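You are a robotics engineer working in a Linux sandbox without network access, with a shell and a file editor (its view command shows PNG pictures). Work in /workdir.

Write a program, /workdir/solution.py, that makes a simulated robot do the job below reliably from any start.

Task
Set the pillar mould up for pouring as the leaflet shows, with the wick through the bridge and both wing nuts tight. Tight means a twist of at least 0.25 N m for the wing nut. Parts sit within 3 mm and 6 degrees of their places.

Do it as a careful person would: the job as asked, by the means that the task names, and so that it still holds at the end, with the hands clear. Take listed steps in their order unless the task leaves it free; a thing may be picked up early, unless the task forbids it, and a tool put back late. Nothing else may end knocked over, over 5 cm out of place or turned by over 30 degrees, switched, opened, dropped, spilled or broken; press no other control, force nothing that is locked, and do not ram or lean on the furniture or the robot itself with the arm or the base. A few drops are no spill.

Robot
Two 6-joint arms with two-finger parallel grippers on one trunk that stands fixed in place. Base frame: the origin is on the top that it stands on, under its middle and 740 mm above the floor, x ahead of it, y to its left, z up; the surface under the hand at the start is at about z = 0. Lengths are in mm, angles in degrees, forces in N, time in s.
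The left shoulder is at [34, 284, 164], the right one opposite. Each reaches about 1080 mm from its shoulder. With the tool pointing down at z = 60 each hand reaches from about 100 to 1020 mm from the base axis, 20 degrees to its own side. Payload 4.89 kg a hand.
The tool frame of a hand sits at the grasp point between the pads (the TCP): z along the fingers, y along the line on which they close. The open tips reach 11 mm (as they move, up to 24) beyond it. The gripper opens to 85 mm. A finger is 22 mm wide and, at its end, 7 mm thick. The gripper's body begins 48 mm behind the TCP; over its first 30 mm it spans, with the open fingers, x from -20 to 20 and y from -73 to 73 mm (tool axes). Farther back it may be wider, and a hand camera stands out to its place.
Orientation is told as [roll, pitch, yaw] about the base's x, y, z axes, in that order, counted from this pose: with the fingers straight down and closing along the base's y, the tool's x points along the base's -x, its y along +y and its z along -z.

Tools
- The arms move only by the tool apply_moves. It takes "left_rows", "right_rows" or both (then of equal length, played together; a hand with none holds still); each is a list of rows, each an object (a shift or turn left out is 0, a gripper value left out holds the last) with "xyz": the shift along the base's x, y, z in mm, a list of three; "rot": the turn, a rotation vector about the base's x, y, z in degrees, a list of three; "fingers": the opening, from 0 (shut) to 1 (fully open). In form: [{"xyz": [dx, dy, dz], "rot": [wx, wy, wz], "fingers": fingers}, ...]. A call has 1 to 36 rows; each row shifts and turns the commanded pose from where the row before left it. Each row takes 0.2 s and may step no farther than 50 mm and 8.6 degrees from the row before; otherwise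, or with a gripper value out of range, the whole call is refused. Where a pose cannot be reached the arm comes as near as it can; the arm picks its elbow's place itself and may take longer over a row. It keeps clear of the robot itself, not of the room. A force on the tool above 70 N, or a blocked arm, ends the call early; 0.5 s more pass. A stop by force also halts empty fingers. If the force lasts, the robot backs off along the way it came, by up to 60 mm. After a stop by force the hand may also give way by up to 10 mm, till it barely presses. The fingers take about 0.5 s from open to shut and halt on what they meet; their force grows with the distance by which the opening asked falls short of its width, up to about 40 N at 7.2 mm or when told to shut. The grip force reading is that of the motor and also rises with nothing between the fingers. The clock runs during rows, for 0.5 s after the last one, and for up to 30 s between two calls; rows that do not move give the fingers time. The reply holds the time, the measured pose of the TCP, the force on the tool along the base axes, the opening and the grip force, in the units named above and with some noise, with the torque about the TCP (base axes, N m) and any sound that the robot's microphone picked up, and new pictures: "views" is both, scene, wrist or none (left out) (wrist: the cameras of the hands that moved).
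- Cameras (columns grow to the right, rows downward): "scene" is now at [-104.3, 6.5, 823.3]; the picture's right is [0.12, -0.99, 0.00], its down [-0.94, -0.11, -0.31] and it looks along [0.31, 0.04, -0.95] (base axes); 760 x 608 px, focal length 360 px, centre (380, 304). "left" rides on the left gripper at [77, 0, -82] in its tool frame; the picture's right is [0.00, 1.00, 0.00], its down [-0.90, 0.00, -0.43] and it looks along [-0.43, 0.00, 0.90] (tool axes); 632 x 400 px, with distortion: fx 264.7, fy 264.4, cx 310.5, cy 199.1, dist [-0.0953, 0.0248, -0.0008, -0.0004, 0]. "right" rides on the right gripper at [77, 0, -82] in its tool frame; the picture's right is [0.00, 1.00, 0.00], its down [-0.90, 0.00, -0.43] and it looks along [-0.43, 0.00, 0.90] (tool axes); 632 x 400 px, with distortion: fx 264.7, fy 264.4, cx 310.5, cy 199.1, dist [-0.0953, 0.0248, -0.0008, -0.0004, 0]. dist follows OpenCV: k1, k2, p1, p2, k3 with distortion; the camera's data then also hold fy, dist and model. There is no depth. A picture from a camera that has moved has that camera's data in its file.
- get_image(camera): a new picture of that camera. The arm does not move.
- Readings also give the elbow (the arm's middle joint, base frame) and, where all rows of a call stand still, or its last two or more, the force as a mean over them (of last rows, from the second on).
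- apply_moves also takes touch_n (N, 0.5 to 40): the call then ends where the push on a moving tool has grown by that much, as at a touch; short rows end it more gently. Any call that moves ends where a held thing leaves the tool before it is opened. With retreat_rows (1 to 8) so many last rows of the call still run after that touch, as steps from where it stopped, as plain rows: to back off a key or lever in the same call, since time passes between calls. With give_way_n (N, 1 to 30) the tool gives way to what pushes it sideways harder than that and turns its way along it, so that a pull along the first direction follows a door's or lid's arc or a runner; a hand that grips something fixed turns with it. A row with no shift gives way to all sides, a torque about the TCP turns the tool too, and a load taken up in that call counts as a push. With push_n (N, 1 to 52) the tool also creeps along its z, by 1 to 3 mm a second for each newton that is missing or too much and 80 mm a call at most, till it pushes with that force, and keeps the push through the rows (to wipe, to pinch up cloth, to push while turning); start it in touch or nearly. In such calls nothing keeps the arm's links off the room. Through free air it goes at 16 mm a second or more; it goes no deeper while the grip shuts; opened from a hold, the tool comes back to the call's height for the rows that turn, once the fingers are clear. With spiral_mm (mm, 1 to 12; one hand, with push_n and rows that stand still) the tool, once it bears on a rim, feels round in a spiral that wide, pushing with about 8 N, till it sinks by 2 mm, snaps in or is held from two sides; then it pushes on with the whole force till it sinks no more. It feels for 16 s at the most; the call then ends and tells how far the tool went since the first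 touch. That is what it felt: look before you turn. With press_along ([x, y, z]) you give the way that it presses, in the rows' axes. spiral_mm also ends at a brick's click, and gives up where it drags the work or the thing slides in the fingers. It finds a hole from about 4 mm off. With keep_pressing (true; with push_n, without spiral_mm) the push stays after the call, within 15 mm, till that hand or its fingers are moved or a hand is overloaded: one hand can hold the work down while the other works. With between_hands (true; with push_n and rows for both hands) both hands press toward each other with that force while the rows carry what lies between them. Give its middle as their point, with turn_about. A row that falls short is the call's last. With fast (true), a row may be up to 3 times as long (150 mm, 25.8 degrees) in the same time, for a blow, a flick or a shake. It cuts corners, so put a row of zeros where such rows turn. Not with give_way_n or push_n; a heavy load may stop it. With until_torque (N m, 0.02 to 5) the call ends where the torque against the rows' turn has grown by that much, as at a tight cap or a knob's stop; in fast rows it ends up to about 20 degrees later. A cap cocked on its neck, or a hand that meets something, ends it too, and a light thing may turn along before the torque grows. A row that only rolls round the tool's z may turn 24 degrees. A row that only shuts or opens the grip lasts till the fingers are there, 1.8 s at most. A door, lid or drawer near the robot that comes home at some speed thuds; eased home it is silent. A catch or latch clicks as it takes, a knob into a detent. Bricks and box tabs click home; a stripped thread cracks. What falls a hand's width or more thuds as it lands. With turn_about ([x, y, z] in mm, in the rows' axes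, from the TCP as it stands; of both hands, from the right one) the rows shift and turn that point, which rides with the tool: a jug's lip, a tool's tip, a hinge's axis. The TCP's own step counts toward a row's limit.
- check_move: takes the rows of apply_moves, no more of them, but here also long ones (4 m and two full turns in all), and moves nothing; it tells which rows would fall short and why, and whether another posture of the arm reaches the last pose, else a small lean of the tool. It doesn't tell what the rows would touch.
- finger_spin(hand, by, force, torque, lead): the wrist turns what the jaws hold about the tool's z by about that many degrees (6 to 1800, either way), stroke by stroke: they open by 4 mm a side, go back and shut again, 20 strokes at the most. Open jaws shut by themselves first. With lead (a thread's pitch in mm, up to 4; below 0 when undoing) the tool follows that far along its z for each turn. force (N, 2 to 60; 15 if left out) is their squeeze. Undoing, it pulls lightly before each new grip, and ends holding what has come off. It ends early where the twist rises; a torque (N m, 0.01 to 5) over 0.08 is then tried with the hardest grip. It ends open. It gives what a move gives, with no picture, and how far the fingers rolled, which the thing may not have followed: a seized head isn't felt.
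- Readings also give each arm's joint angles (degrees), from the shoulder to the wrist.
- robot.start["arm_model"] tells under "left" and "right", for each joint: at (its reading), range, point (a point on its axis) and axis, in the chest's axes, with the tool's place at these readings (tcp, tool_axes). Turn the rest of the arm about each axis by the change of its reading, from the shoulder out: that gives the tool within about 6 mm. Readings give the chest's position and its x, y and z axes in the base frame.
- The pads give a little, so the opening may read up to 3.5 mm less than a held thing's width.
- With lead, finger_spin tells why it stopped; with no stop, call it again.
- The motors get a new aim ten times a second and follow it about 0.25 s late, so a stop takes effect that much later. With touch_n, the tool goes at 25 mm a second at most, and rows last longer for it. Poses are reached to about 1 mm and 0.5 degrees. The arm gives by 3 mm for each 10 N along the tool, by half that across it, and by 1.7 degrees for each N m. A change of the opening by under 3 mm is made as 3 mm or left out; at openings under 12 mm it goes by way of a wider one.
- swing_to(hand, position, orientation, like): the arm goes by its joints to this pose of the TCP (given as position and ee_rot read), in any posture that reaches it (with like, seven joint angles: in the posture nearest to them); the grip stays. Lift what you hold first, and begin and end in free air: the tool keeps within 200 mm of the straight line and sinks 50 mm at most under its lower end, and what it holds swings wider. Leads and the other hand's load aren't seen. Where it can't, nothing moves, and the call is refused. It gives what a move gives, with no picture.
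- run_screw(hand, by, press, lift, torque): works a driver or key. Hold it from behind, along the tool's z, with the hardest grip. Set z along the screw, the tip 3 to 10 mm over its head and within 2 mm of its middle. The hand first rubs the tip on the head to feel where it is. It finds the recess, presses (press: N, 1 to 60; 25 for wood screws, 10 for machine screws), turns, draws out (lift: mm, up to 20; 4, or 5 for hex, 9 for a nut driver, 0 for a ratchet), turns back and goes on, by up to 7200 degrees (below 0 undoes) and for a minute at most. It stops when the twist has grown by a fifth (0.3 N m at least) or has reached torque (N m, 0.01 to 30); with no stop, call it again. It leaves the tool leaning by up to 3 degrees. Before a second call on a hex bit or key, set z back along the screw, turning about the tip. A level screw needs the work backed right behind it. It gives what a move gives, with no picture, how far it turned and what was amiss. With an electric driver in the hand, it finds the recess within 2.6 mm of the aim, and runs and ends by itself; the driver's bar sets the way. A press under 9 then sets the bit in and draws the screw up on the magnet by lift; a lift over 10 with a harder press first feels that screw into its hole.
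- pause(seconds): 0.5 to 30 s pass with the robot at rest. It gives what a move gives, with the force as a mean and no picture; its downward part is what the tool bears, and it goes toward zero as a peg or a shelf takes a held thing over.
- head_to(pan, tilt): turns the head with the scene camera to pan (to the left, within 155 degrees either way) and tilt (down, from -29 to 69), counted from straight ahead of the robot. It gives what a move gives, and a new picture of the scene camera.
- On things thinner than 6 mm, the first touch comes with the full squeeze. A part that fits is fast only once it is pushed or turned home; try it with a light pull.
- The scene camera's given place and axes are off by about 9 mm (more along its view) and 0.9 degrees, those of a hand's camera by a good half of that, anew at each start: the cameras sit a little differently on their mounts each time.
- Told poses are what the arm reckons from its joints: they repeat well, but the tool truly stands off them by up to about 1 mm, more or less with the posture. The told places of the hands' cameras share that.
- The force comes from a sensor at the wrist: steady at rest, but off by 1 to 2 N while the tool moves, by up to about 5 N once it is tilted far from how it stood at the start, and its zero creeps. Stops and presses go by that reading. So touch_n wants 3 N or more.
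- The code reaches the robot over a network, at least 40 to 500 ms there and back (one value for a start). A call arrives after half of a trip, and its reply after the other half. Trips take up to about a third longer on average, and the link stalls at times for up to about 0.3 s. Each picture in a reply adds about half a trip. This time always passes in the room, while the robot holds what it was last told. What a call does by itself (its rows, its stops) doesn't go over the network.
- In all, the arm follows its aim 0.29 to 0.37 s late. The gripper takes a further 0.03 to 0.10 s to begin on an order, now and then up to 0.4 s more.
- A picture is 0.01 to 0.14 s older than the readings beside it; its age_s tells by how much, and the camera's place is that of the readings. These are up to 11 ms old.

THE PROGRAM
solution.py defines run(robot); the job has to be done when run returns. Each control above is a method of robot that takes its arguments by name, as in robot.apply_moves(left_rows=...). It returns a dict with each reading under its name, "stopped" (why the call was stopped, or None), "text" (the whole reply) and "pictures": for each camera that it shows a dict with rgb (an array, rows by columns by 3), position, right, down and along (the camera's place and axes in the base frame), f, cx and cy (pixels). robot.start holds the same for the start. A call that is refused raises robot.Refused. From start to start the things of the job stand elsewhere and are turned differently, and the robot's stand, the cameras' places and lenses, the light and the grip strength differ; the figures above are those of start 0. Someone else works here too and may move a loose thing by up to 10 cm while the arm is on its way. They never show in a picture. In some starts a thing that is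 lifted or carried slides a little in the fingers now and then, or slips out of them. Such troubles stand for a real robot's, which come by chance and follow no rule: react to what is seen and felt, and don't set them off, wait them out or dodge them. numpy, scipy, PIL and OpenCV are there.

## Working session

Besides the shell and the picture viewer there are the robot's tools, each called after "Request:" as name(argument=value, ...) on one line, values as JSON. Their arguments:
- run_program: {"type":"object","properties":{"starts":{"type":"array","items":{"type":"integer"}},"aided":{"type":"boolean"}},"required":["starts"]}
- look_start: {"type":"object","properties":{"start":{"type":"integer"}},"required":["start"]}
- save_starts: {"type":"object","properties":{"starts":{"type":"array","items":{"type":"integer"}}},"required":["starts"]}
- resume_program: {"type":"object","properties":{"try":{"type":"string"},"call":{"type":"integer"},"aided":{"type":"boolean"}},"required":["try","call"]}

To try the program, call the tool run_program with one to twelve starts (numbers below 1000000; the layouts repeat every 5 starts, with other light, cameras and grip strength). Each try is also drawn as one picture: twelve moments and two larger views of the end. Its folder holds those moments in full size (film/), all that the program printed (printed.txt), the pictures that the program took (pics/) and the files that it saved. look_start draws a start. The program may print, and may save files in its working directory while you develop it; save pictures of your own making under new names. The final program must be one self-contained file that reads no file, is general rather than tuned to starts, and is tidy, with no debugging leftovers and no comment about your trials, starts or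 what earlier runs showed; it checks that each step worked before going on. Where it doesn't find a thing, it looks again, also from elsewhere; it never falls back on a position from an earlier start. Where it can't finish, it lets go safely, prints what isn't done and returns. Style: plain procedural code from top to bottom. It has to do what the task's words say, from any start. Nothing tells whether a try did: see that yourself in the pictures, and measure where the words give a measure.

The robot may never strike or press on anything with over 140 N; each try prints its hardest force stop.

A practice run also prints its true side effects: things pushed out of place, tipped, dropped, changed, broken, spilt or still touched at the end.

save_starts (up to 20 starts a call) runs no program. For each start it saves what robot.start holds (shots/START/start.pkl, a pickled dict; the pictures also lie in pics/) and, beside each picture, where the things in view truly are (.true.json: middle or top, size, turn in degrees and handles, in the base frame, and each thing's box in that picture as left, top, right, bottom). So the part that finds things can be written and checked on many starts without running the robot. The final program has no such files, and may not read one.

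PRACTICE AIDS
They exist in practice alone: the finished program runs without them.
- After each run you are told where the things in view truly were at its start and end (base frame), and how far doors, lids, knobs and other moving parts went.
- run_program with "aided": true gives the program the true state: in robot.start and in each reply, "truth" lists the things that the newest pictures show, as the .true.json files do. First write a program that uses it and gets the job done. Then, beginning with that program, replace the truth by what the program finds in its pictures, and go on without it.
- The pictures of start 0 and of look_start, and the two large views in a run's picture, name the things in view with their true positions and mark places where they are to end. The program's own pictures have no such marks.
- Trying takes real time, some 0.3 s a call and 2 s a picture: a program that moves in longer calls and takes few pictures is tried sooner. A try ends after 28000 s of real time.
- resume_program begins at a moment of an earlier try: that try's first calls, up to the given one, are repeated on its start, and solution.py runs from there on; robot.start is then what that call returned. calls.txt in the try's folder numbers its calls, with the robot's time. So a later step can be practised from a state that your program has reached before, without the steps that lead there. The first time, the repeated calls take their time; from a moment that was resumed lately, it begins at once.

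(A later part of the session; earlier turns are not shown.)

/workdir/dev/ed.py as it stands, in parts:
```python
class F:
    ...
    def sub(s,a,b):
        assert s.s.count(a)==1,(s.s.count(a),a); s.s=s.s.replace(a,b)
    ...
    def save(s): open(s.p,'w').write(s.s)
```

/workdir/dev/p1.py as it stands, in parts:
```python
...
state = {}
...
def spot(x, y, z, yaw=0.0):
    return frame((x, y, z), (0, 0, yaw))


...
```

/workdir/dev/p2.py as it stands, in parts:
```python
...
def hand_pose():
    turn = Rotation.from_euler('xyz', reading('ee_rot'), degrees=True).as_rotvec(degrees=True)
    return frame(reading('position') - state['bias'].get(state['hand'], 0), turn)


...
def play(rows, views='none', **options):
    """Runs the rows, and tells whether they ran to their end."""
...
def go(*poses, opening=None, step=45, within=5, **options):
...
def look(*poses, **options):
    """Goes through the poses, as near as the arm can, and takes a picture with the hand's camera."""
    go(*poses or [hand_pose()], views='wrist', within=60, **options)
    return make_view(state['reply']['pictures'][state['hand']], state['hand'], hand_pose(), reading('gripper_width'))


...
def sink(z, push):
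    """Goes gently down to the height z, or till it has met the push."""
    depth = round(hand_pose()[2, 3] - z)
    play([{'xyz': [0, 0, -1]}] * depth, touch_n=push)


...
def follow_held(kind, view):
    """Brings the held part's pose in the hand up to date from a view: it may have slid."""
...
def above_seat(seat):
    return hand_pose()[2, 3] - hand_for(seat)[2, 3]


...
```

```bash
cd /workdir; cat dev/p2.py
```

```text
# ---------------------------------------------------------------- moving

CAMERA_AT = np.array([-77.0, 0.0, 81.8])
STILL = {'xyz': [0, 0, 0]}
TRAVEL_Z = 280
READY = (280, 100, 400, 0)
WAY_TO_PARK = ((260, 286, 520, 0), (180, 249, 520, 0), (97, 244, 520, 0), (4, 249, 520, -45), (-74, 300, 520, -90))


def reading(name):
    return np.array(state['reply'][state['hand'] + '_' + name], float)


def hand_pose():
    turn = Rotation.from_euler('xyz', reading('ee_rot'), degrees=True).as_rotvec(degrees=True)
    return frame(reading('position') - state['bias'].get(state['hand'], 0), turn)


def own(x, y, z, yaw):
    """An upright hand pose, with y and yaw counted toward the working arm's own side."""
    side = SIDE[state['hand']]
    return spot(x, side * y, z, side * yaw)


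def wrist_middle():
    return -57 * SIDE[state['hand']]


def wrist_turn(pose):
    """How far the wrist has to roll from the middle of its range for this pose."""
    return wrap(heading(pose) - wrist_middle())


def raised(pose, by):
    return spot(0, 0, by) @ pose


def at_height(pose, z):
    return raised(pose, z - pose[2, 3])


def by_air(start, end):
    """The corners of a way from start to end that passes over everything."""
    if apart(start, end) < 15 and abs(wrist_turn(end) - wrist_turn(start)) < 10:
        return [end]
    return [at_height(start, max(start[2, 3], TRAVEL_Z)), at_height(end, max(end[2, 3], TRAVEL_Z)), end]


def rows_through(poses, step=45, swing=8):
    rows = []
    for start, end in zip([hand_pose(), *poses], poses):
        shift, roll = end[:3, 3] - start[:3, 3], wrist_turn(end) - wrist_turn(start)
        lean = rotvec(spot(0, 0, 0, -roll) @ end @ inv(start))
        n = 1 + int(max(np.linalg.norm(shift) / step, np.hypot(roll, np.linalg.norm(lean)) / swing))
        turns = [spot(0, 0, 0, roll * t) @ frame(turn=lean * t) for t in np.linspace(0, 1, n + 1)]
        rows += [{'xyz': (shift / n).tolist(), 'rot': rotvec(b @ inv(a)).tolist()} for a, b in zip(turns, turns[1:])]
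        rows.append(STILL)
    return rows


def reachable(*poses):
    rows = rows_through(poses, 1000, 90)
    return 'every row is in reach' in state['robot'].check_move(**{state['hand'] + '_rows': rows})['text']


def play(rows, views='none', **options):
    """Runs the rows, and tells whether they ran to their end."""
    for i in range(0, len(rows), 36):
        state['reply'] = state['robot'].apply_moves(**{state['hand'] + '_rows': rows[i:i + 36]}, **options,
                                                    views=views if i + 36 >= len(rows) else 'none')
        if state['reply']['stopped']:
            return False
    return True


def go(*poses, opening=None, step=45, within=5, **options):
    rows = rows_through(poses, step)
    if opening is not None:
        rows[0] = dict(rows[0], fingers=opening / 85)
    if not play(rows + [STILL] * ('views' in options), **options):
        raise RuntimeError('the arm was stopped on its way: ' + state['reply']['stopped'])
    if np.linalg.norm((hand_pose() - poses[-1])[:3, 3]) > within:
        raise RuntimeError('the arm fell short')


def look(*poses, **options):
    """Goes through the poses, as near as the arm can, and takes a picture with the hand's camera."""
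    go(*poses or [hand_pose()], views='wrist', within=60, **options)
    return make_view(state['reply']['pictures'][state['hand']], state['hand'], hand_pose(), reading('gripper_width'))


def settle(pose):
    for _ in range(4):
        miss = inv(pose) @ hand_pose()
        if np.linalg.norm(miss[:3, 3]) > 0.3 or np.linalg.norm(rotvec(miss)) > 0.25:
            go(pose, step=10)


def grip(opening):
    play([{'fingers': opening / 85}, STILL, STILL])


def sink(z, push):
    """Goes gently down to the height z, or till it has met the push."""
    depth = round(hand_pose()[2, 3] - z)
    play([{'xyz': [0, 0, -1]}] * depth, touch_n=push)


def rise():
    start = hand_pose()
    go(at_height(start, max(start[2, 3], TRAVEL_Z)), step=25)


def change_hands():
    rise()
    go(own(*READY), *(own(*corner) for corner in WAY_TO_PARK), opening=85)
    state['hand'] = 'left' if state['hand'] == 'right' else 'right'
    go(*(own(*corner) for corner in WAY_TO_PARK[::-1]), own(*READY))


def clearance(pose, opening, lumps):
    """The least gap between the lumps and a hand that comes straight down to this pose."""
    points = carry(inv(pose), np.vstack(lumps))
    hand = finger_lumps(opening) + [brick((-102, 54), (-30, 30), [80])]
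    return min(np.c_[lump.min(axis=0) - points, (points - lump.max(axis=0))[:, :2]].max(axis=1).min() for lump in hand)


# ---------------------------------------------------------------- finding the stand and the parts

STAND_AREA = (40, -200), (340, 200)
OVERVIEWS = ((230, 0, 290, 0), (250, -50, 330, 20), (200, 50, 290, -25))
AROUND_STAND = ((20, 0, 200, 0), (20, 40, 190, 50), (10, -70, 200, 0), (30, -50, 240, -45), (0, -10, 190, -90))
SURVEYS = ((150, -230, 290, -90), (240, -270, 290, -70), (90, -200, 300, -110), (230, -40, 300, -15))


def mounted_bulk():
    return [lump for kind, seat in state['mounted'] for lump in bulk(kind, state['stand'] @ seat)]


def alike(kind, pose, before):
    """Of the poses in which a part looks the same, the one that is turned most like the pose before."""
    turn = wrap(heading(before) - heading(pose))
    return pose @ spot(0, 0, 0, turn - wrap(turn, {'shell': 360, 'stand': 180, 'bridge': 180, 'nut': 180}.get(kind, 1)))


def calibrate():
    """Finds the stand, and from several views of it how this hand's camera really sits."""
    hand = state['hand']
    for overview in OVERVIEWS:
        state['eye'][hand] = np.eye(4)
        view = look(*by_air(hand_pose(), own(*overview)), opening=85)
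        state['white'][hand] = white_of(view)
        for guess in candidates('stand', [view], *STAND_AREA, 0)[:1]:
            state['stand'] = guess
            poses = [frame(guess[:3, 3]) @ own(*offset) for offset in AROUND_STAND]
            views = [look(pose) for pose in poses if reachable(pose)]
            if len(views) < 4:
                continue
            for edges, reaches in ((PLATE, (14, 8, 4)), (None, (4, 3, 2, 1.5))):
                state['stand'], merit = fit('stand', state['stand'], views, level_spread('stand', 10),
                                            reaches=reaches, eye_spread=(5, 5, 8, 1, 1, 1), edges=edges)
            if merit > 0.65:
                return
    raise RuntimeError('the stand was not found')


def follow_stand(view, others=()):
    """Brings the stand's pose up to date from a view. Tells whether the stand is still about where it was."""
    before = state['stand']
    pose, merit = fit('stand', before, [view], level_spread('stand', 0.7), mounted_bulk() + list(others), reaches=(2, 1.5))
    shifted, better = fit('stand', before, [view], level_spread('stand', 3), mounted_bulk() + list(others), reaches=(7, 4, 2.5, 1.5))
    if better > merit + 0.12:
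        pose, merit = shifted, better
    if merit < 0.45:
        for overview in OVERVIEWS:
            view = look(*by_air(hand_pose(), own(*overview)))
            for pose in find('stand', [view], *STAND_AREA)[:1]:
                state['stand'] = alike('stand', pose, before)
                return False
        raise RuntimeError('the stand was not found')
    state['stand'] = pose
    return apart(pose, before) < 5


def survey(wanted, looks):
    """Looks over the side across from the working arm for a loose part. Gives its pose, and the other things' bulk."""
    side = SIDE[state['hand']]
    low, high = (-40, min(90 * side, -430 * side)), (340, max(90 * side, -430 * side))
    for pose in SURVEYS[:looks]:
        view = look(*by_air(hand_pose(), own(*pose)), opening=85)
        lumps = bulk('stand', state['stand']) + mounted_bulk()
        kinds = {kind for kind, _ in STEPS[len(state['mounted']):]}
        loose = [(kind, part) for kind in sorted(kinds) for part in find(kind, [view], low, high, lumps)]
        for kind, part in sorted(loose, key=lambda pair: apart(pair[1], state['stand'])):
            if kind == wanted:
                return view, part, lumps + [lump for other, at in loose if at is not part for lump in bulk(other, at)]
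    return None


def seek(kind):
    """Finds a loose part with the hand that can reach it."""
    for turn, looks in enumerate((2, 4, 4)):
        if turn:
            change_hands()
        found = survey(kind, looks)
        if found:
            return found
    raise RuntimeError('it was not found standing anywhere')


# ---------------------------------------------------------------- the job

STEPS = [('seal', spot(0, 0, 14)), ('wick', spot(0, 0, 31)), ('shell', spot(0, 0, 17, 90)), ('shell', spot(0, 0, 17, -90)),
         ('band', spot(0, 0, 61)), ('collar', spot(0, 0, 99)), ('bridge', spot(0, 0, 121)),
         ('nut', spot(POST_X, 0, 136)), ('nut', spot(-POST_X, 0, 136))]
ROUND = range(0, 360, 15)
# grasp: the TCP in the part's frame, at one of the yaws; open, shut, free: the openings to come in, hold and let go;
# slide: how far the part tends to shift, tilt and twist between the pads; entry: the height of its foot where it can
# first touch; pushes: the forces that it may be lowered with.
HOLDS = {
    'seal': dict(grasp=(0, 0, 33), yaws=ROUND, open=58, shut=38, free=54, slide=(1, 3, 0), entry=24.5, pushes=(4, 4)),
    'wick': dict(grasp=(0, 0, 107), yaws=ROUND, open=30, shut=0, free=20, slide=(0.3, 1, 0), entry=35, pushes=(4,)),
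    'shell': dict(grasp=(22, 0, 104), yaws=(90, -90), open=24, shut=0, free=9.5, slide=(0.5, 0, 1), entry=35, pushes=(4, 4)),
    'band': dict(grasp=(0, 0, 25), yaws=ROUND, open=74, shut=52, free=74, slide=(1, 3, 0), entry=107, pushes=(4, 8)),
    'collar': dict(grasp=(0, 0, 23), yaws=ROUND, open=74, shut=52, free=74, slide=(1, 3, 0), entry=107, pushes=(4, 8)),
    'bridge': dict(grasp=(0, 0, 25.5), yaws=(0, 180), open=40, shut=0, free=40, slide=(1, 3, 0), entry=142, pushes=(4, 8, 12)),
    'nut': dict(grasp=(0, 0, 26), yaws=(0, 180), open=36, shut=0, free=46, slide=(1, 3, 10), entry=142, pushes=(4, 8, 12)),
}
HOVER_Z = 155
LOWEST_OVER_WICK = 92.5


def stroke_start():
    return wrist_middle() + 120


def seats_for(kind, seat, held):
    """The ways that the held part may sit on its seat with the hand clear of the posts, the easiest for the wrist first."""
    if kind in ('shell', 'bridge'):
        yaws = (0, 180) if kind == 'bridge' else (0,)
    else:
        hand_yaws = {'seal': (42, 138, -42, -138), 'wick': (42, 138, -42, -138), 'band': (0, 180), 'collar': (0, 180),
                     'nut': [stroke_start() - heading(state['stand'])]}[kind]
        yaws = [yaw - heading(inv(held)) for yaw in hand_yaws]
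    return sorted((seat @ spot(0, 0, 0, yaw) for yaw in yaws), key=lambda s: abs(wrist_turn(state['stand'] @ s @ inv(held))))


def plan(kind, part, seat, lumps):
    """Chooses a grasp that is clear of the lumps and in reach, both at the part and at its seat."""
    hold, options = HOLDS[kind], []
    for yaw in hold['yaws']:
        for lean in (0, 5, -5, 10, -10):
            grasp = spot(*hold['grasp'], yaw) @ frame(turn=(0, lean, 0))
            gap = clearance(part @ grasp, hold['open'], lumps)
            awkward = abs(wrap(heading(part @ grasp) + 90 * SIDE[state['hand']]))
            if gap > -3:
                options.append((awkward + 12 * abs(lean) + 10 * max(0, 15 - gap), grasp))
    for _, grasp in sorted(options, key=lambda pair: pair[0])[:30]:
        for way in seats_for(kind, seat, inv(grasp))[:2]:
            if reachable(*by_air(hand_pose(), part @ grasp), *by_air(part @ grasp, state['stand'] @ way @ grasp)):
                return grasp, way
    raise RuntimeError('there is no clear way to take it')


def refit(kind, part, view, limit):
    pose, merit = fit(kind, part, [view], level_spread(kind, 2))
    if merit < 0.75 * SHAPES[kind]['enough'] or apart(pose, part) > limit:
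        raise RuntimeError('it is not where it was seen')
    return pose


def holding(kind):
    return HOLDS[kind]['shut'] + 1.2 < reading('gripper_width') < HOLDS[kind]['open'] - 8


def pick(kind, seat):
    """Takes a loose part up. Gives the way that it is to sit on its seat."""
    hold = HOLDS[kind]
    first, part, lumps = seek(kind)
    grasp, way = plan(kind, part, seat, lumps)
    above = at_height(part @ grasp, max(175, (part @ grasp)[2, 3] + 90))
    asides = [above @ spot(x, y, 0) for x, y in ((25, 40), (25, -40), (-20, 40), (-20, -40))]
    aside = next((pose for pose in asides if reachable(*by_air(hand_pose(), pose))), above)
    far = look(*by_air(hand_pose(), aside), opening=hold['open'])
    guesses = [alike(kind, guess, part) for z in SHAPES[kind]['floors']
               for guess in candidates(kind, [first, far], part[:2, 3] - 15, part[:2, 3] + 15, z)[:1]]
    if not guesses:
        raise RuntimeError('it is not where it was seen')
    near = look(above, raised(guesses[0] @ grasp, 35))
    part, _ = max((fit(kind, guess, [first, far, near], level_spread(kind, 4)) for guess in guesses), key=lambda pair: pair[1])
    part = refit(kind, part, near, 4)
    go(raised(part @ grasp, 35))
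    part = refit(kind, part, look(part @ grasp, step=5, touch_n=8), 3)
    settle(part @ grasp)
    state['taken'] = kind, hand_pose()
    grip(hold['shut'])
    view = look()
    if not holding(kind):
        raise RuntimeError('the fingers closed on nothing')
    held = inv(view['pose']) @ part
    held[1, 3] = inv(grasp)[1, 3]
    part = view['pose'] @ held
    if len(SHAPES[kind]['yaws']) > 1:
        part, _ = fit(kind, part, [view], (0.5, 0.3, 0, 0, 0, 3), pivot=view['pose'], reaches=(3, 2, 1.5))
    state['held'], state['outline'] = inv(view['pose']) @ part, outline(kind, part, view)
    go(raised(hand_pose(), 30), step=15)
    return way


def follow_held(kind, view):
    """Brings the held part's pose in the hand up to date from a view: it may have slid."""
    if not holding(kind):
        raise RuntimeError('it slipped out of the fingers')
    shift, tilt, twist = HOLDS[kind]['slide']
    pivot, fits = view['pose'] @ spot(*state['held'][:2, 3], -18), []
    for drop, turn in ((0, 0), (2.5, 0), (5, 0), (0, 2.3 * tilt), (0, -2.3 * tilt)):
        guess = pivot @ frame((0, 0, -drop), (0, turn, 0)) @ inv(pivot) @ view['pose'] @ state['held']
        pose, merit = fit(kind, guess, [view], (shift, 0.3, 2, 0, tilt, twist), pivot=pivot, edges=state['outline'])
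        fits.append((merit - 0.01 * drop - 0.005 * abs(turn), pose))
    merit, pose = max(fits, key=lambda pair: pair[0])
    if merit > 0.3:
        state['held'] = inv(view['pose']) @ pose
    if state['held'][2, 2] < np.cos(np.radians(13)):
        raise RuntimeError('it has turned in the fingers')


def hand_for(seat):
    return state['stand'] @ seat @ inv(state['held'])


def above_seat(seat):
    return hand_pose()[2, 3] - hand_for(seat)[2, 3]


def lower_onto(kind, seat, slack):
    """From just over its seat, lowers the held part by touch. Tells whether it went home, to within the slack."""
    if kind == 'shell':
        sink(hand_for(seat)[2, 3] + 13, 4)
        if above_seat(seat) > 15:
            return False
        go(at_height(hand_for(seat @ spot(-0.3, 0, 0)), hand_pose()[2, 3]), step=1)
    lowest = max(hand_for(seat)[2, 3] - 4, LOWEST_OVER_WICK if kind == 'band' else 0)
    for push in HOLDS[kind]['pushes']:
        sink(lowest, push)
        if above_seat(seat) < 2.5 or hand_pose()[2, 3] < lowest + 1:
            return True
    follow_held(kind, look())
    return above_seat(seat) < slack


def aim(kind, view):
    """Tells whether the held part and the stand are known well enough from this view to go on."""
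    follow_held(kind, view)
    return follow_stand(view, bulk(kind, view['pose'] @ state['held']))


def put(kind, seat):
    """Sets the held part on its seat and opens the fingers."""
    hover = at_height(seat @ spot(3 * (kind == 'shell'), 0, 0), HOVER_Z)
    entry = at_height(hover, HOLDS[kind]['entry'] + 7)
    arrived = False
    for slack in (2.5, 3, 4, 5, 5):
        if not arrived:
            arrived = aim(kind, look(*by_air(hand_pose(), hand_for(hover))))
        if arrived:
            go(at_height(hand_for(entry), max(hand_pose()[2, 3], hand_for(entry)[2, 3])), step=5)
            arrived = aim(kind, look(hand_for(entry), step=5, touch_n=8))
        if arrived:
            settle(hand_for(entry))
            if lower_onto(kind, seat, slack):
                grip(HOLDS[kind]['free'])
                state['taken'] = None
                return
            go(raised(hand_pose(), 8), step=4)
    raise RuntimeError('it would not go onto its seat')


def seated(kind, seat):
    """Draws the hand back and looks whether the part sits on its seat."""
    go(raised(hand_pose(), 15), step=5)
    view = look(at_height(hand_pose(), max(200, hand_pose()[2, 3] + 20)), step=25)
    place = state['stand'] @ seat
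    follow_stand(view, bulk(kind, place))
    place = state['stand'] @ seat
    lumps = mounted_bulk() + bulk('stand', state['stand'])[:4]
    pose, merit = fit(kind, place, [view], level_spread(kind, 1.5, 1.5), lumps)
    return merit > 0.5 * SHAPES[kind]['enough'] and np.linalg.norm((pose - place)[:3, 3]) < 3


def roll(angle, stride, shift=(0, 0, 0)):
    n = 1 + int(abs(angle) / stride)
    return [{'xyz': [float(d) / n for d in shift], 'rot': [0, 0, angle / n]}] * n


def tighten(seat):
    """With the open fingers round a nut on its stud, runs it down by half turns and tightens it."""
    post, drift = (state['stand'] @ seat)[:2, 3], np.zeros(2)
    for stroke in range(16):
        z = max(seat[2, 3] + HOLDS['nut']['grasp'][2] - 0.625 * stroke, 157)
        if stroke:
            play([{'fingers': HOLDS['nut']['free'] / 85}] + roll(120 - wrist_turn(hand_pose()), 23))
        go(spot(*post, z, stroke_start()))
        idle = reading('torque')[2]
        press = {'xyz': [0, 0, -1 if stroke == 0 else 0]}
        if not play([{'fingers': 0}, press] + roll(-180, 15.1, (*drift, -0.625 * (z > 157))), until_torque=0.2):
            break
        drift = np.clip(drift + 0.08 * reading('wrist_force')[:2], -3, 3)
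    else:
        raise RuntimeError('the nut does not bind')
    pressed = False
    while wrist_turn(hand_pose()) > -165:
        play(roll(-4, 2.1))
        twist = reading('torque')[2] - idle
        if twist > 0.2 and not pressed:
            pressed = play([{'xyz': [0, 0, -1]}] * 4)
        if twist > 0.62:
            break
    play(roll(6, 3.1) + [{'xyz': [0, 0, 4 * pressed]}])
    grip(HOLDS['nut']['free'])
    if twist <= 0.62 or stroke < 7:
        raise RuntimeError('the nut did not come tight')


def let_go():
    """Puts whatever the hand holds back where it was taken from, and draws the hand up."""
    if state['taken'] and holding(state['taken'][0]):
        kind, pose = state['taken']
        rise()
        go(*by_air(hand_pose(), raised(pose, 20)))
        sink(pose[2, 3] - 4, 4)
        grip(HOLDS[kind]['open'])
    state['taken'] = None
    rise()


def mount(kind, seat):
    way = pick(kind, seat)
    put(kind, way)
    if kind == 'nut':
        tighten(seat)
        way = at_height(seat, 129) @ spot(0, 0, 0, heading(hand_pose()) + 27 - heading(state['stand']))
    if not seated(kind, way):
        raise RuntimeError('it does not sit on its seat')
    state['mounted'].append((kind, way))


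def run(robot):
    state.update(robot=robot, reply=robot.start, bias={}, eye={}, white={}, mounted=[], taken=None)
    for hand in ('left', 'right'):
        state['hand'] = hand
        state['bias'][hand] = carry(hand_pose(), CAMERA_AT) - robot.start['pictures'][hand]['position']
        go(at_height(hand_pose(), 400))
    go(*(own(*corner) for corner in WAY_TO_PARK))
    state['hand'] = 'left'
    go(own(*READY))
    calibrate()
    change_hands()
    calibrate()
    for kind, seat in STEPS:
        for attempt in range(4):
            try:
                mount(kind, seat)
                break
            except (RuntimeError, robot.Refused) as trouble:
                print(f'{kind}: {trouble}')
                let_go()
        else:
            print('Not done:', ', '.join(kind for kind, _ in STEPS[len(state['mounted']):]))
            return
    rise()
    go(own(*READY), opening=85)
    print('The mould is set up and both wing nuts are tight.')
```

```bash
cd /workdir; for f in tail.py res.py x1.py held.py ed.py mk.sh d2.py; do echo "=== $f"; cat dev/$f; done
```

```text
=== tail.py


# ======== development hooks
import pickle as _pk, sys as _sys
np.set_printoptions(precision=1, suppress=True, linewidth=200)
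_FULL = {'stand': 'mould stand', 'seal': 'pink mould seal', 'wick': 'long wick', 'shell': 'mould shell', 'band': 'orange clamp', 'collar': 'blue pouring', 'bridge': 'wick bridge', 'nut': 'wing nut'}
_D = {'n': 0, 'truth': None, 'log': open('log.txt', 'w'), 'kind': 'stand'}
def _log(*a): print(*a, file=_D['log'], flush=True)
def _true(kind, near):
    out = []
    for t in _D['truth'] or []:
        if _FULL[kind] in t['name']:
            a = t['yaw']; p = np.array(t['centre'][:2] + [t['foot_top_z'][0]])
            if kind == 'shell': a += 90; p = p - 13.65 * np.array([np.cos(np.radians(a)), np.sin(np.radians(a)), 0])
            out.append((spot(*p, a), t['tilt']))
    return min(out, key=lambda o: np.linalg.norm((o[0] - near)[:3, 3])) if out else None
_look, _fit, _play, _mount, _held, _plan = look, fit, play, mount, follow_held, plan
def look(*a, **k):
    v = _look(*a, **k); r = state['reply']; tag = _sys._getframe(1).f_code.co_name.strip('<>'); _D['truth'] = r.get('truth')
    name = '%03d_%s_%s' % (_D['n'], _D['kind'], tag); _D['n'] += 1
    _pk.dump({'pic': r['pictures'][state['hand']], 'pose': v['pose'], 'truth': r.get('truth'), 'w': float(v['opening']), 'h': state['hand'],
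              'state': {k: state.get(k) for k in ('eye', 'white', 'stand', 'mounted', 'bias', 'held', 'outline')}}, open(name + '.pkl', 'wb'))
    _log('LOOK', name, 't', r['t'], v['pose'][:3, 3], 'yaw %.0f' % heading(v['pose']), 'w', v['opening'])
    return v
def fit(kind, guess, *a, **k):
    M, q = _fit(kind, guess, *a, **k); who = _sys._getframe(1).f_code.co_name
    if 'find' not in (who, _sys._getframe(2).f_code.co_name) or q > 0.35:
        t = _true(kind, M); d = inv(guess) @ M
        _log('   fit', who, kind, 'q %.2f' % q, M[:3, 3], 'moved', d[:3, 3], rotvec(d), '' if t is None else 'err %s yaw %.0f tilt %s' % ((M - t[0])[:3, 3], wrap(heading(M) - heading(t[0]), 180), t[1]))
    return M, q
def play(rows, **k):
    ok = _play(rows, **k); r = state['reply']; who = _sys._getframe(1).f_code.co_name
    if who != 'go' or not ok or r.get('sound'): _log('  ', who, len(rows), 'ok' if ok else r['stopped'][:70], hand_pose()[:3, 3], 'yaw %.0f' % heading(hand_pose()), 'F', reading('wrist_force'), 'Tz %.2f' % reading('torque')[2], 'w', reading('gripper_width'), r.get('sound') or '')
    return ok
def follow_held(kind, view):
    try: _held(kind, view)
    finally:
        X = state['held']; t = _true(kind, view['pose'] @ X)
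        _log('   HELD', kind, X[:3, 3], rotvec(X @ spot(0, 0, 0, -heading(X))), '' if t is None else 'true %s yaw %.0f tilt %s' % ((inv(view['pose']) @ t[0])[:3, 3], wrap(heading(t[0]) - heading(view['pose'])), t[1]))
def plan(kind, part, *a):
    g, w = _plan(kind, part, *a); _log('   PLAN', kind, 'yaw %.0f' % heading(part @ g), 'lean', rotvec(spot(0, 0, 0, -heading(g)) @ g), 'gap %.0f' % clearance(part @ g, HOLDS[kind]['open'], a[1]))
    return g, w
def mount(kind, seat):
    _D['kind'] = kind; _log('=====', kind)
    try: _mount(kind, seat)
    except Exception as e: _log('TROUBLE', kind, repr(e)); raise
=== res.py


def restore(robot, f):
    import glob
    d = _pk.load(open(glob.glob(f)[0], 'rb'))
    state.update(d['state']); state.update(robot=robot, reply=robot.start, hand=d['h'], taken=None)
    return d
def tr(kind):
    return [(t['centre'], t['tilt'], t['yaw']) for t in state['reply'].get('truth') or [] if _FULL[kind] in t['name']]
=== x1.py
def run(robot):
    import glob
    p = robot.start['right_position']
    f = min(glob.glob('/workdir/runs/022_start*/*seal_lower_onto.pkl'), key=lambda f: np.linalg.norm(_pk.load(open(f, 'rb'))['pose'][:3, 3] - p))
    restore(robot, f); kind = 'seal'; print(f)
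    def show(t):
        follow_held(kind, look()); X = state['held']; H = hand_pose()
        print(t, (inv(state['stand']) @ H @ X)[:3, 3], H[:3, 3], 'F', H[:3, :3].T @ reading('wrist_force'), 'rot', rotvec(X @ spot(0, 0, 0, -heading(X)))[1].round(1), tr(kind))
    show('start')
    start = hand_pose(); up = (start @ state['held'])[:2, 2]; d = up / np.linalg.norm(up)
    go(spot(*(2 * d), 0.5) @ start, step=1); show('aside')
    play([{'xyz': [*(-d / 3), -1]}] * 6, touch_n=10); show('down')
    sink(hand_pose()[2, 3] - 3, 8); show('pressed')
    grip(54); look(); print(tr(kind))
=== held.py
import sys,re,glob
for f in sorted(sum([glob.glob(a+'/log.txt') for a in sys.argv[1:]],[]),key=lambda s:int(re.findall(r'start(\d+)',s)[0])):
    print('##',f); line=''
    for l in open(f):
        if l.startswith('====='):
            if line: print(line)
            line='%-7s'%l.split()[1]
        m=re.match(r'\s+HELD \w+ \[(.*?)\] \[(.*?)\] true \[(.*?)\] yaw (\S+) tilt (\S+)',l)
        if m:
            a=list(map(float,m[1].split())); t=list(map(float,m[3].split()))
            line+=' | x%.1f/%.1f z%.1f/%.1f t%s'%(a[0],t[0],a[2],t[2],m[5])+(' y%s'%m[4] if 'nut' in line[:7] else '')
        if 'TROUBLE' in l: line+=' !! '+l.split('(',1)[1][:70].strip()
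        m=re.match(r'\s+sink \d+ .*?\[(.*?)\]',l)
        if m: line+=' s%.1f'%float(m[1].split()[2])
    print(line)
=== ed.py
class F:
    def __init__(s,p): s.p=p; s.s=open(p).read()
    def sub(s,a,b):
        assert s.s.count(a)==1,(s.s.count(a),a); s.s=s.s.replace(a,b)
    def block(s,a,b,new):
        i=s.s.index(a); j=s.s.index(b,i); s.s=s.s[:i]+new+s.s[j:]
    def save(s): open(s.p,'w').write(s.s)
=== mk.sh
cd /workdir/dev
if [ "$1" = clean ]; then cat p1.py p2.py | grep -v "state\['dbg'\]" > ../solution.py; else cat p1.py p2.py tail.py > ../solution.py; fi
python -m py_compile ../solution.py && echo built
=== d2.py
import glob,pickle,numpy as np,cv2,os,sys,time
import importlib
np.set_printoptions(precision=2,suppress=True,linewidth=200)
import p1 as S
from p1 import *
state.update(eye={h:np.eye(4) for h in SIDE},white={})
FULL = {'stand': 'mould stand', 'seal': 'pink mould seal', 'wick': 'long wick', 'shell': 'mould shell', 'band': 'orange clamp', 'collar': 'blue pouring', 'bridge': 'wick bridge', 'nut': 'wing nut'}
def loadv(f):
    d=pickle.load(open(f,'rb'))
    if isinstance(d['pose'],tuple): T=np.eye(4); T[:3,3],T[:3,:3]=d['pose']; T=T@np.diag([-1,1,-1,1.])
    else: T=d['pose']
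    v=make_view(d['pic'],d['h'],T,d['w']); v['truth']=d['truth']; v['name']=f; v['d']=d; return v
def views(run,tag,hand=None):
    vs=[loadv(f) for f in sorted(glob.glob(f'{run}/*_{tag}.pkl'))]
    return [v for v in vs if hand is None or v['hand']==hand]
def true(v,kind,near=None):
    out=[]
    for t in v['truth']:
        if FULL[kind] in t['name']:
            a=t['yaw']; p=np.array(t['centre'][:2]+[t['foot_top_z'][0]])
            if kind=='shell': a+=90; p=p-13.65*np.array([np.cos(np.radians(a)),np.sin(np.radians(a)),0])
            out.append(spot(*p,a))
    near=v['pose'] if near is None else near
    return sorted(out,key=lambda M:apart(M,near))
def p6(M): return np.r_[M[:3,3],rotvec(M)]
def draw(v,kind,M,others=(),s=4,half=70,centre=None):
    E=SHAPES[kind]['edges']; P=carry(M,E[:,:3]); uv=project(v,P); seen=showing(E,(inv(M)@camera(v))[:3,3]-E[:,:3])
    vis=unhidden(v,skyline(v,[carry(M,B) for B in SHAPES[kind]['hides']]+list(others)),P)
    c=(uv.min(0)+uv.max(0))/2 if centre is None else centre
    A=np.array([[-s,0,(c[0]+half)*s],[0,-s,(c[1]+half)*s]])
    im=cv2.warpAffine(v['rgb'][:,:,::-1].clip(0,255).astype(np.uint8),A,(int(round(2*half*s)),int(round(2*half*s))),flags=cv2.INTER_CUBIC)
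    for q,a,b in zip(uv,seen,vis):
        if a: cv2.circle(im,tuple(((A[:,:2]@q+A[:,2])*16).astype(int)),16,(0,255,0) if b else (0,0,255),-1,cv2.LINE_AA,4)
    return im
def sheet(ims,cols,out='/workdir/tmp/m.png'):
    ims=list(ims)
    while len(ims)%cols: ims.append(ims[0]*0)
    cv2.imwrite(out,np.vstack([np.hstack(ims[i:i+cols]) for i in range(0,len(ims),cols)]))
def setup(s):
    eyes=pickle.load(open('/workdir/dev/eyes.pkl','rb')); run=f'/workdir/runs/019_start{s}'
    for h in SIDE:
        state['eye'][h]=eyes[s,h]; state['white'][h]=white_of(views(run,'survey',h)[0])
    return run
def load(f):
    v=loadv(glob.glob(f)[0]); state.update({k:x for k,x in v['d']['state'].items() if x is not None}); return v
```

View /workdir/start0/pics/000_scene.png

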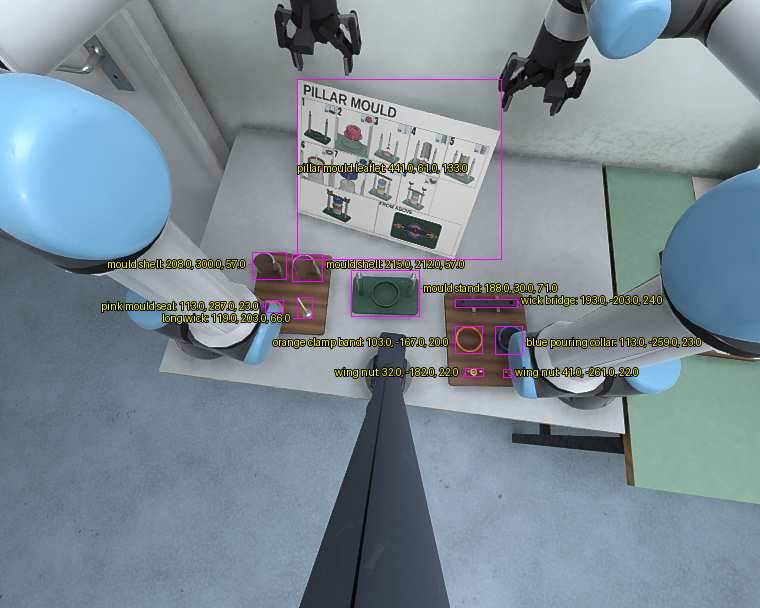

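```bash
cd /workdir/dev; cat > /tmp/e.py <<'E'
from ed import F
f=F('p2.py')
f.sub("""    follow_held(kind, look())
    return above_seat(seat) < slack
""","""    follow_held(kind, look())
    lean = (hand_pose() @ state['held'])[:2, 2]
    if kind == 'seal' and np.linalg.norm(lean) > 0.06:
        low_side = lean / np.linalg.norm(lean)
        go(spot(*(2.5 * low_side), 0.5) @ hand_pose(), step=1)
        play([{'xyz': [*(-0.4 * low_side), -1]}] * 6, touch_n=10)
        sink(hand_pose()[2, 3] - 3, 8)
        follow_held(kind, look())
        slack = max(slack, 4)
    return above_seat(seat) < slack
""")
f.save()
E
PYTHONPATH=. python /tmp/e.py; sh mk.sh
```

```text
built
```

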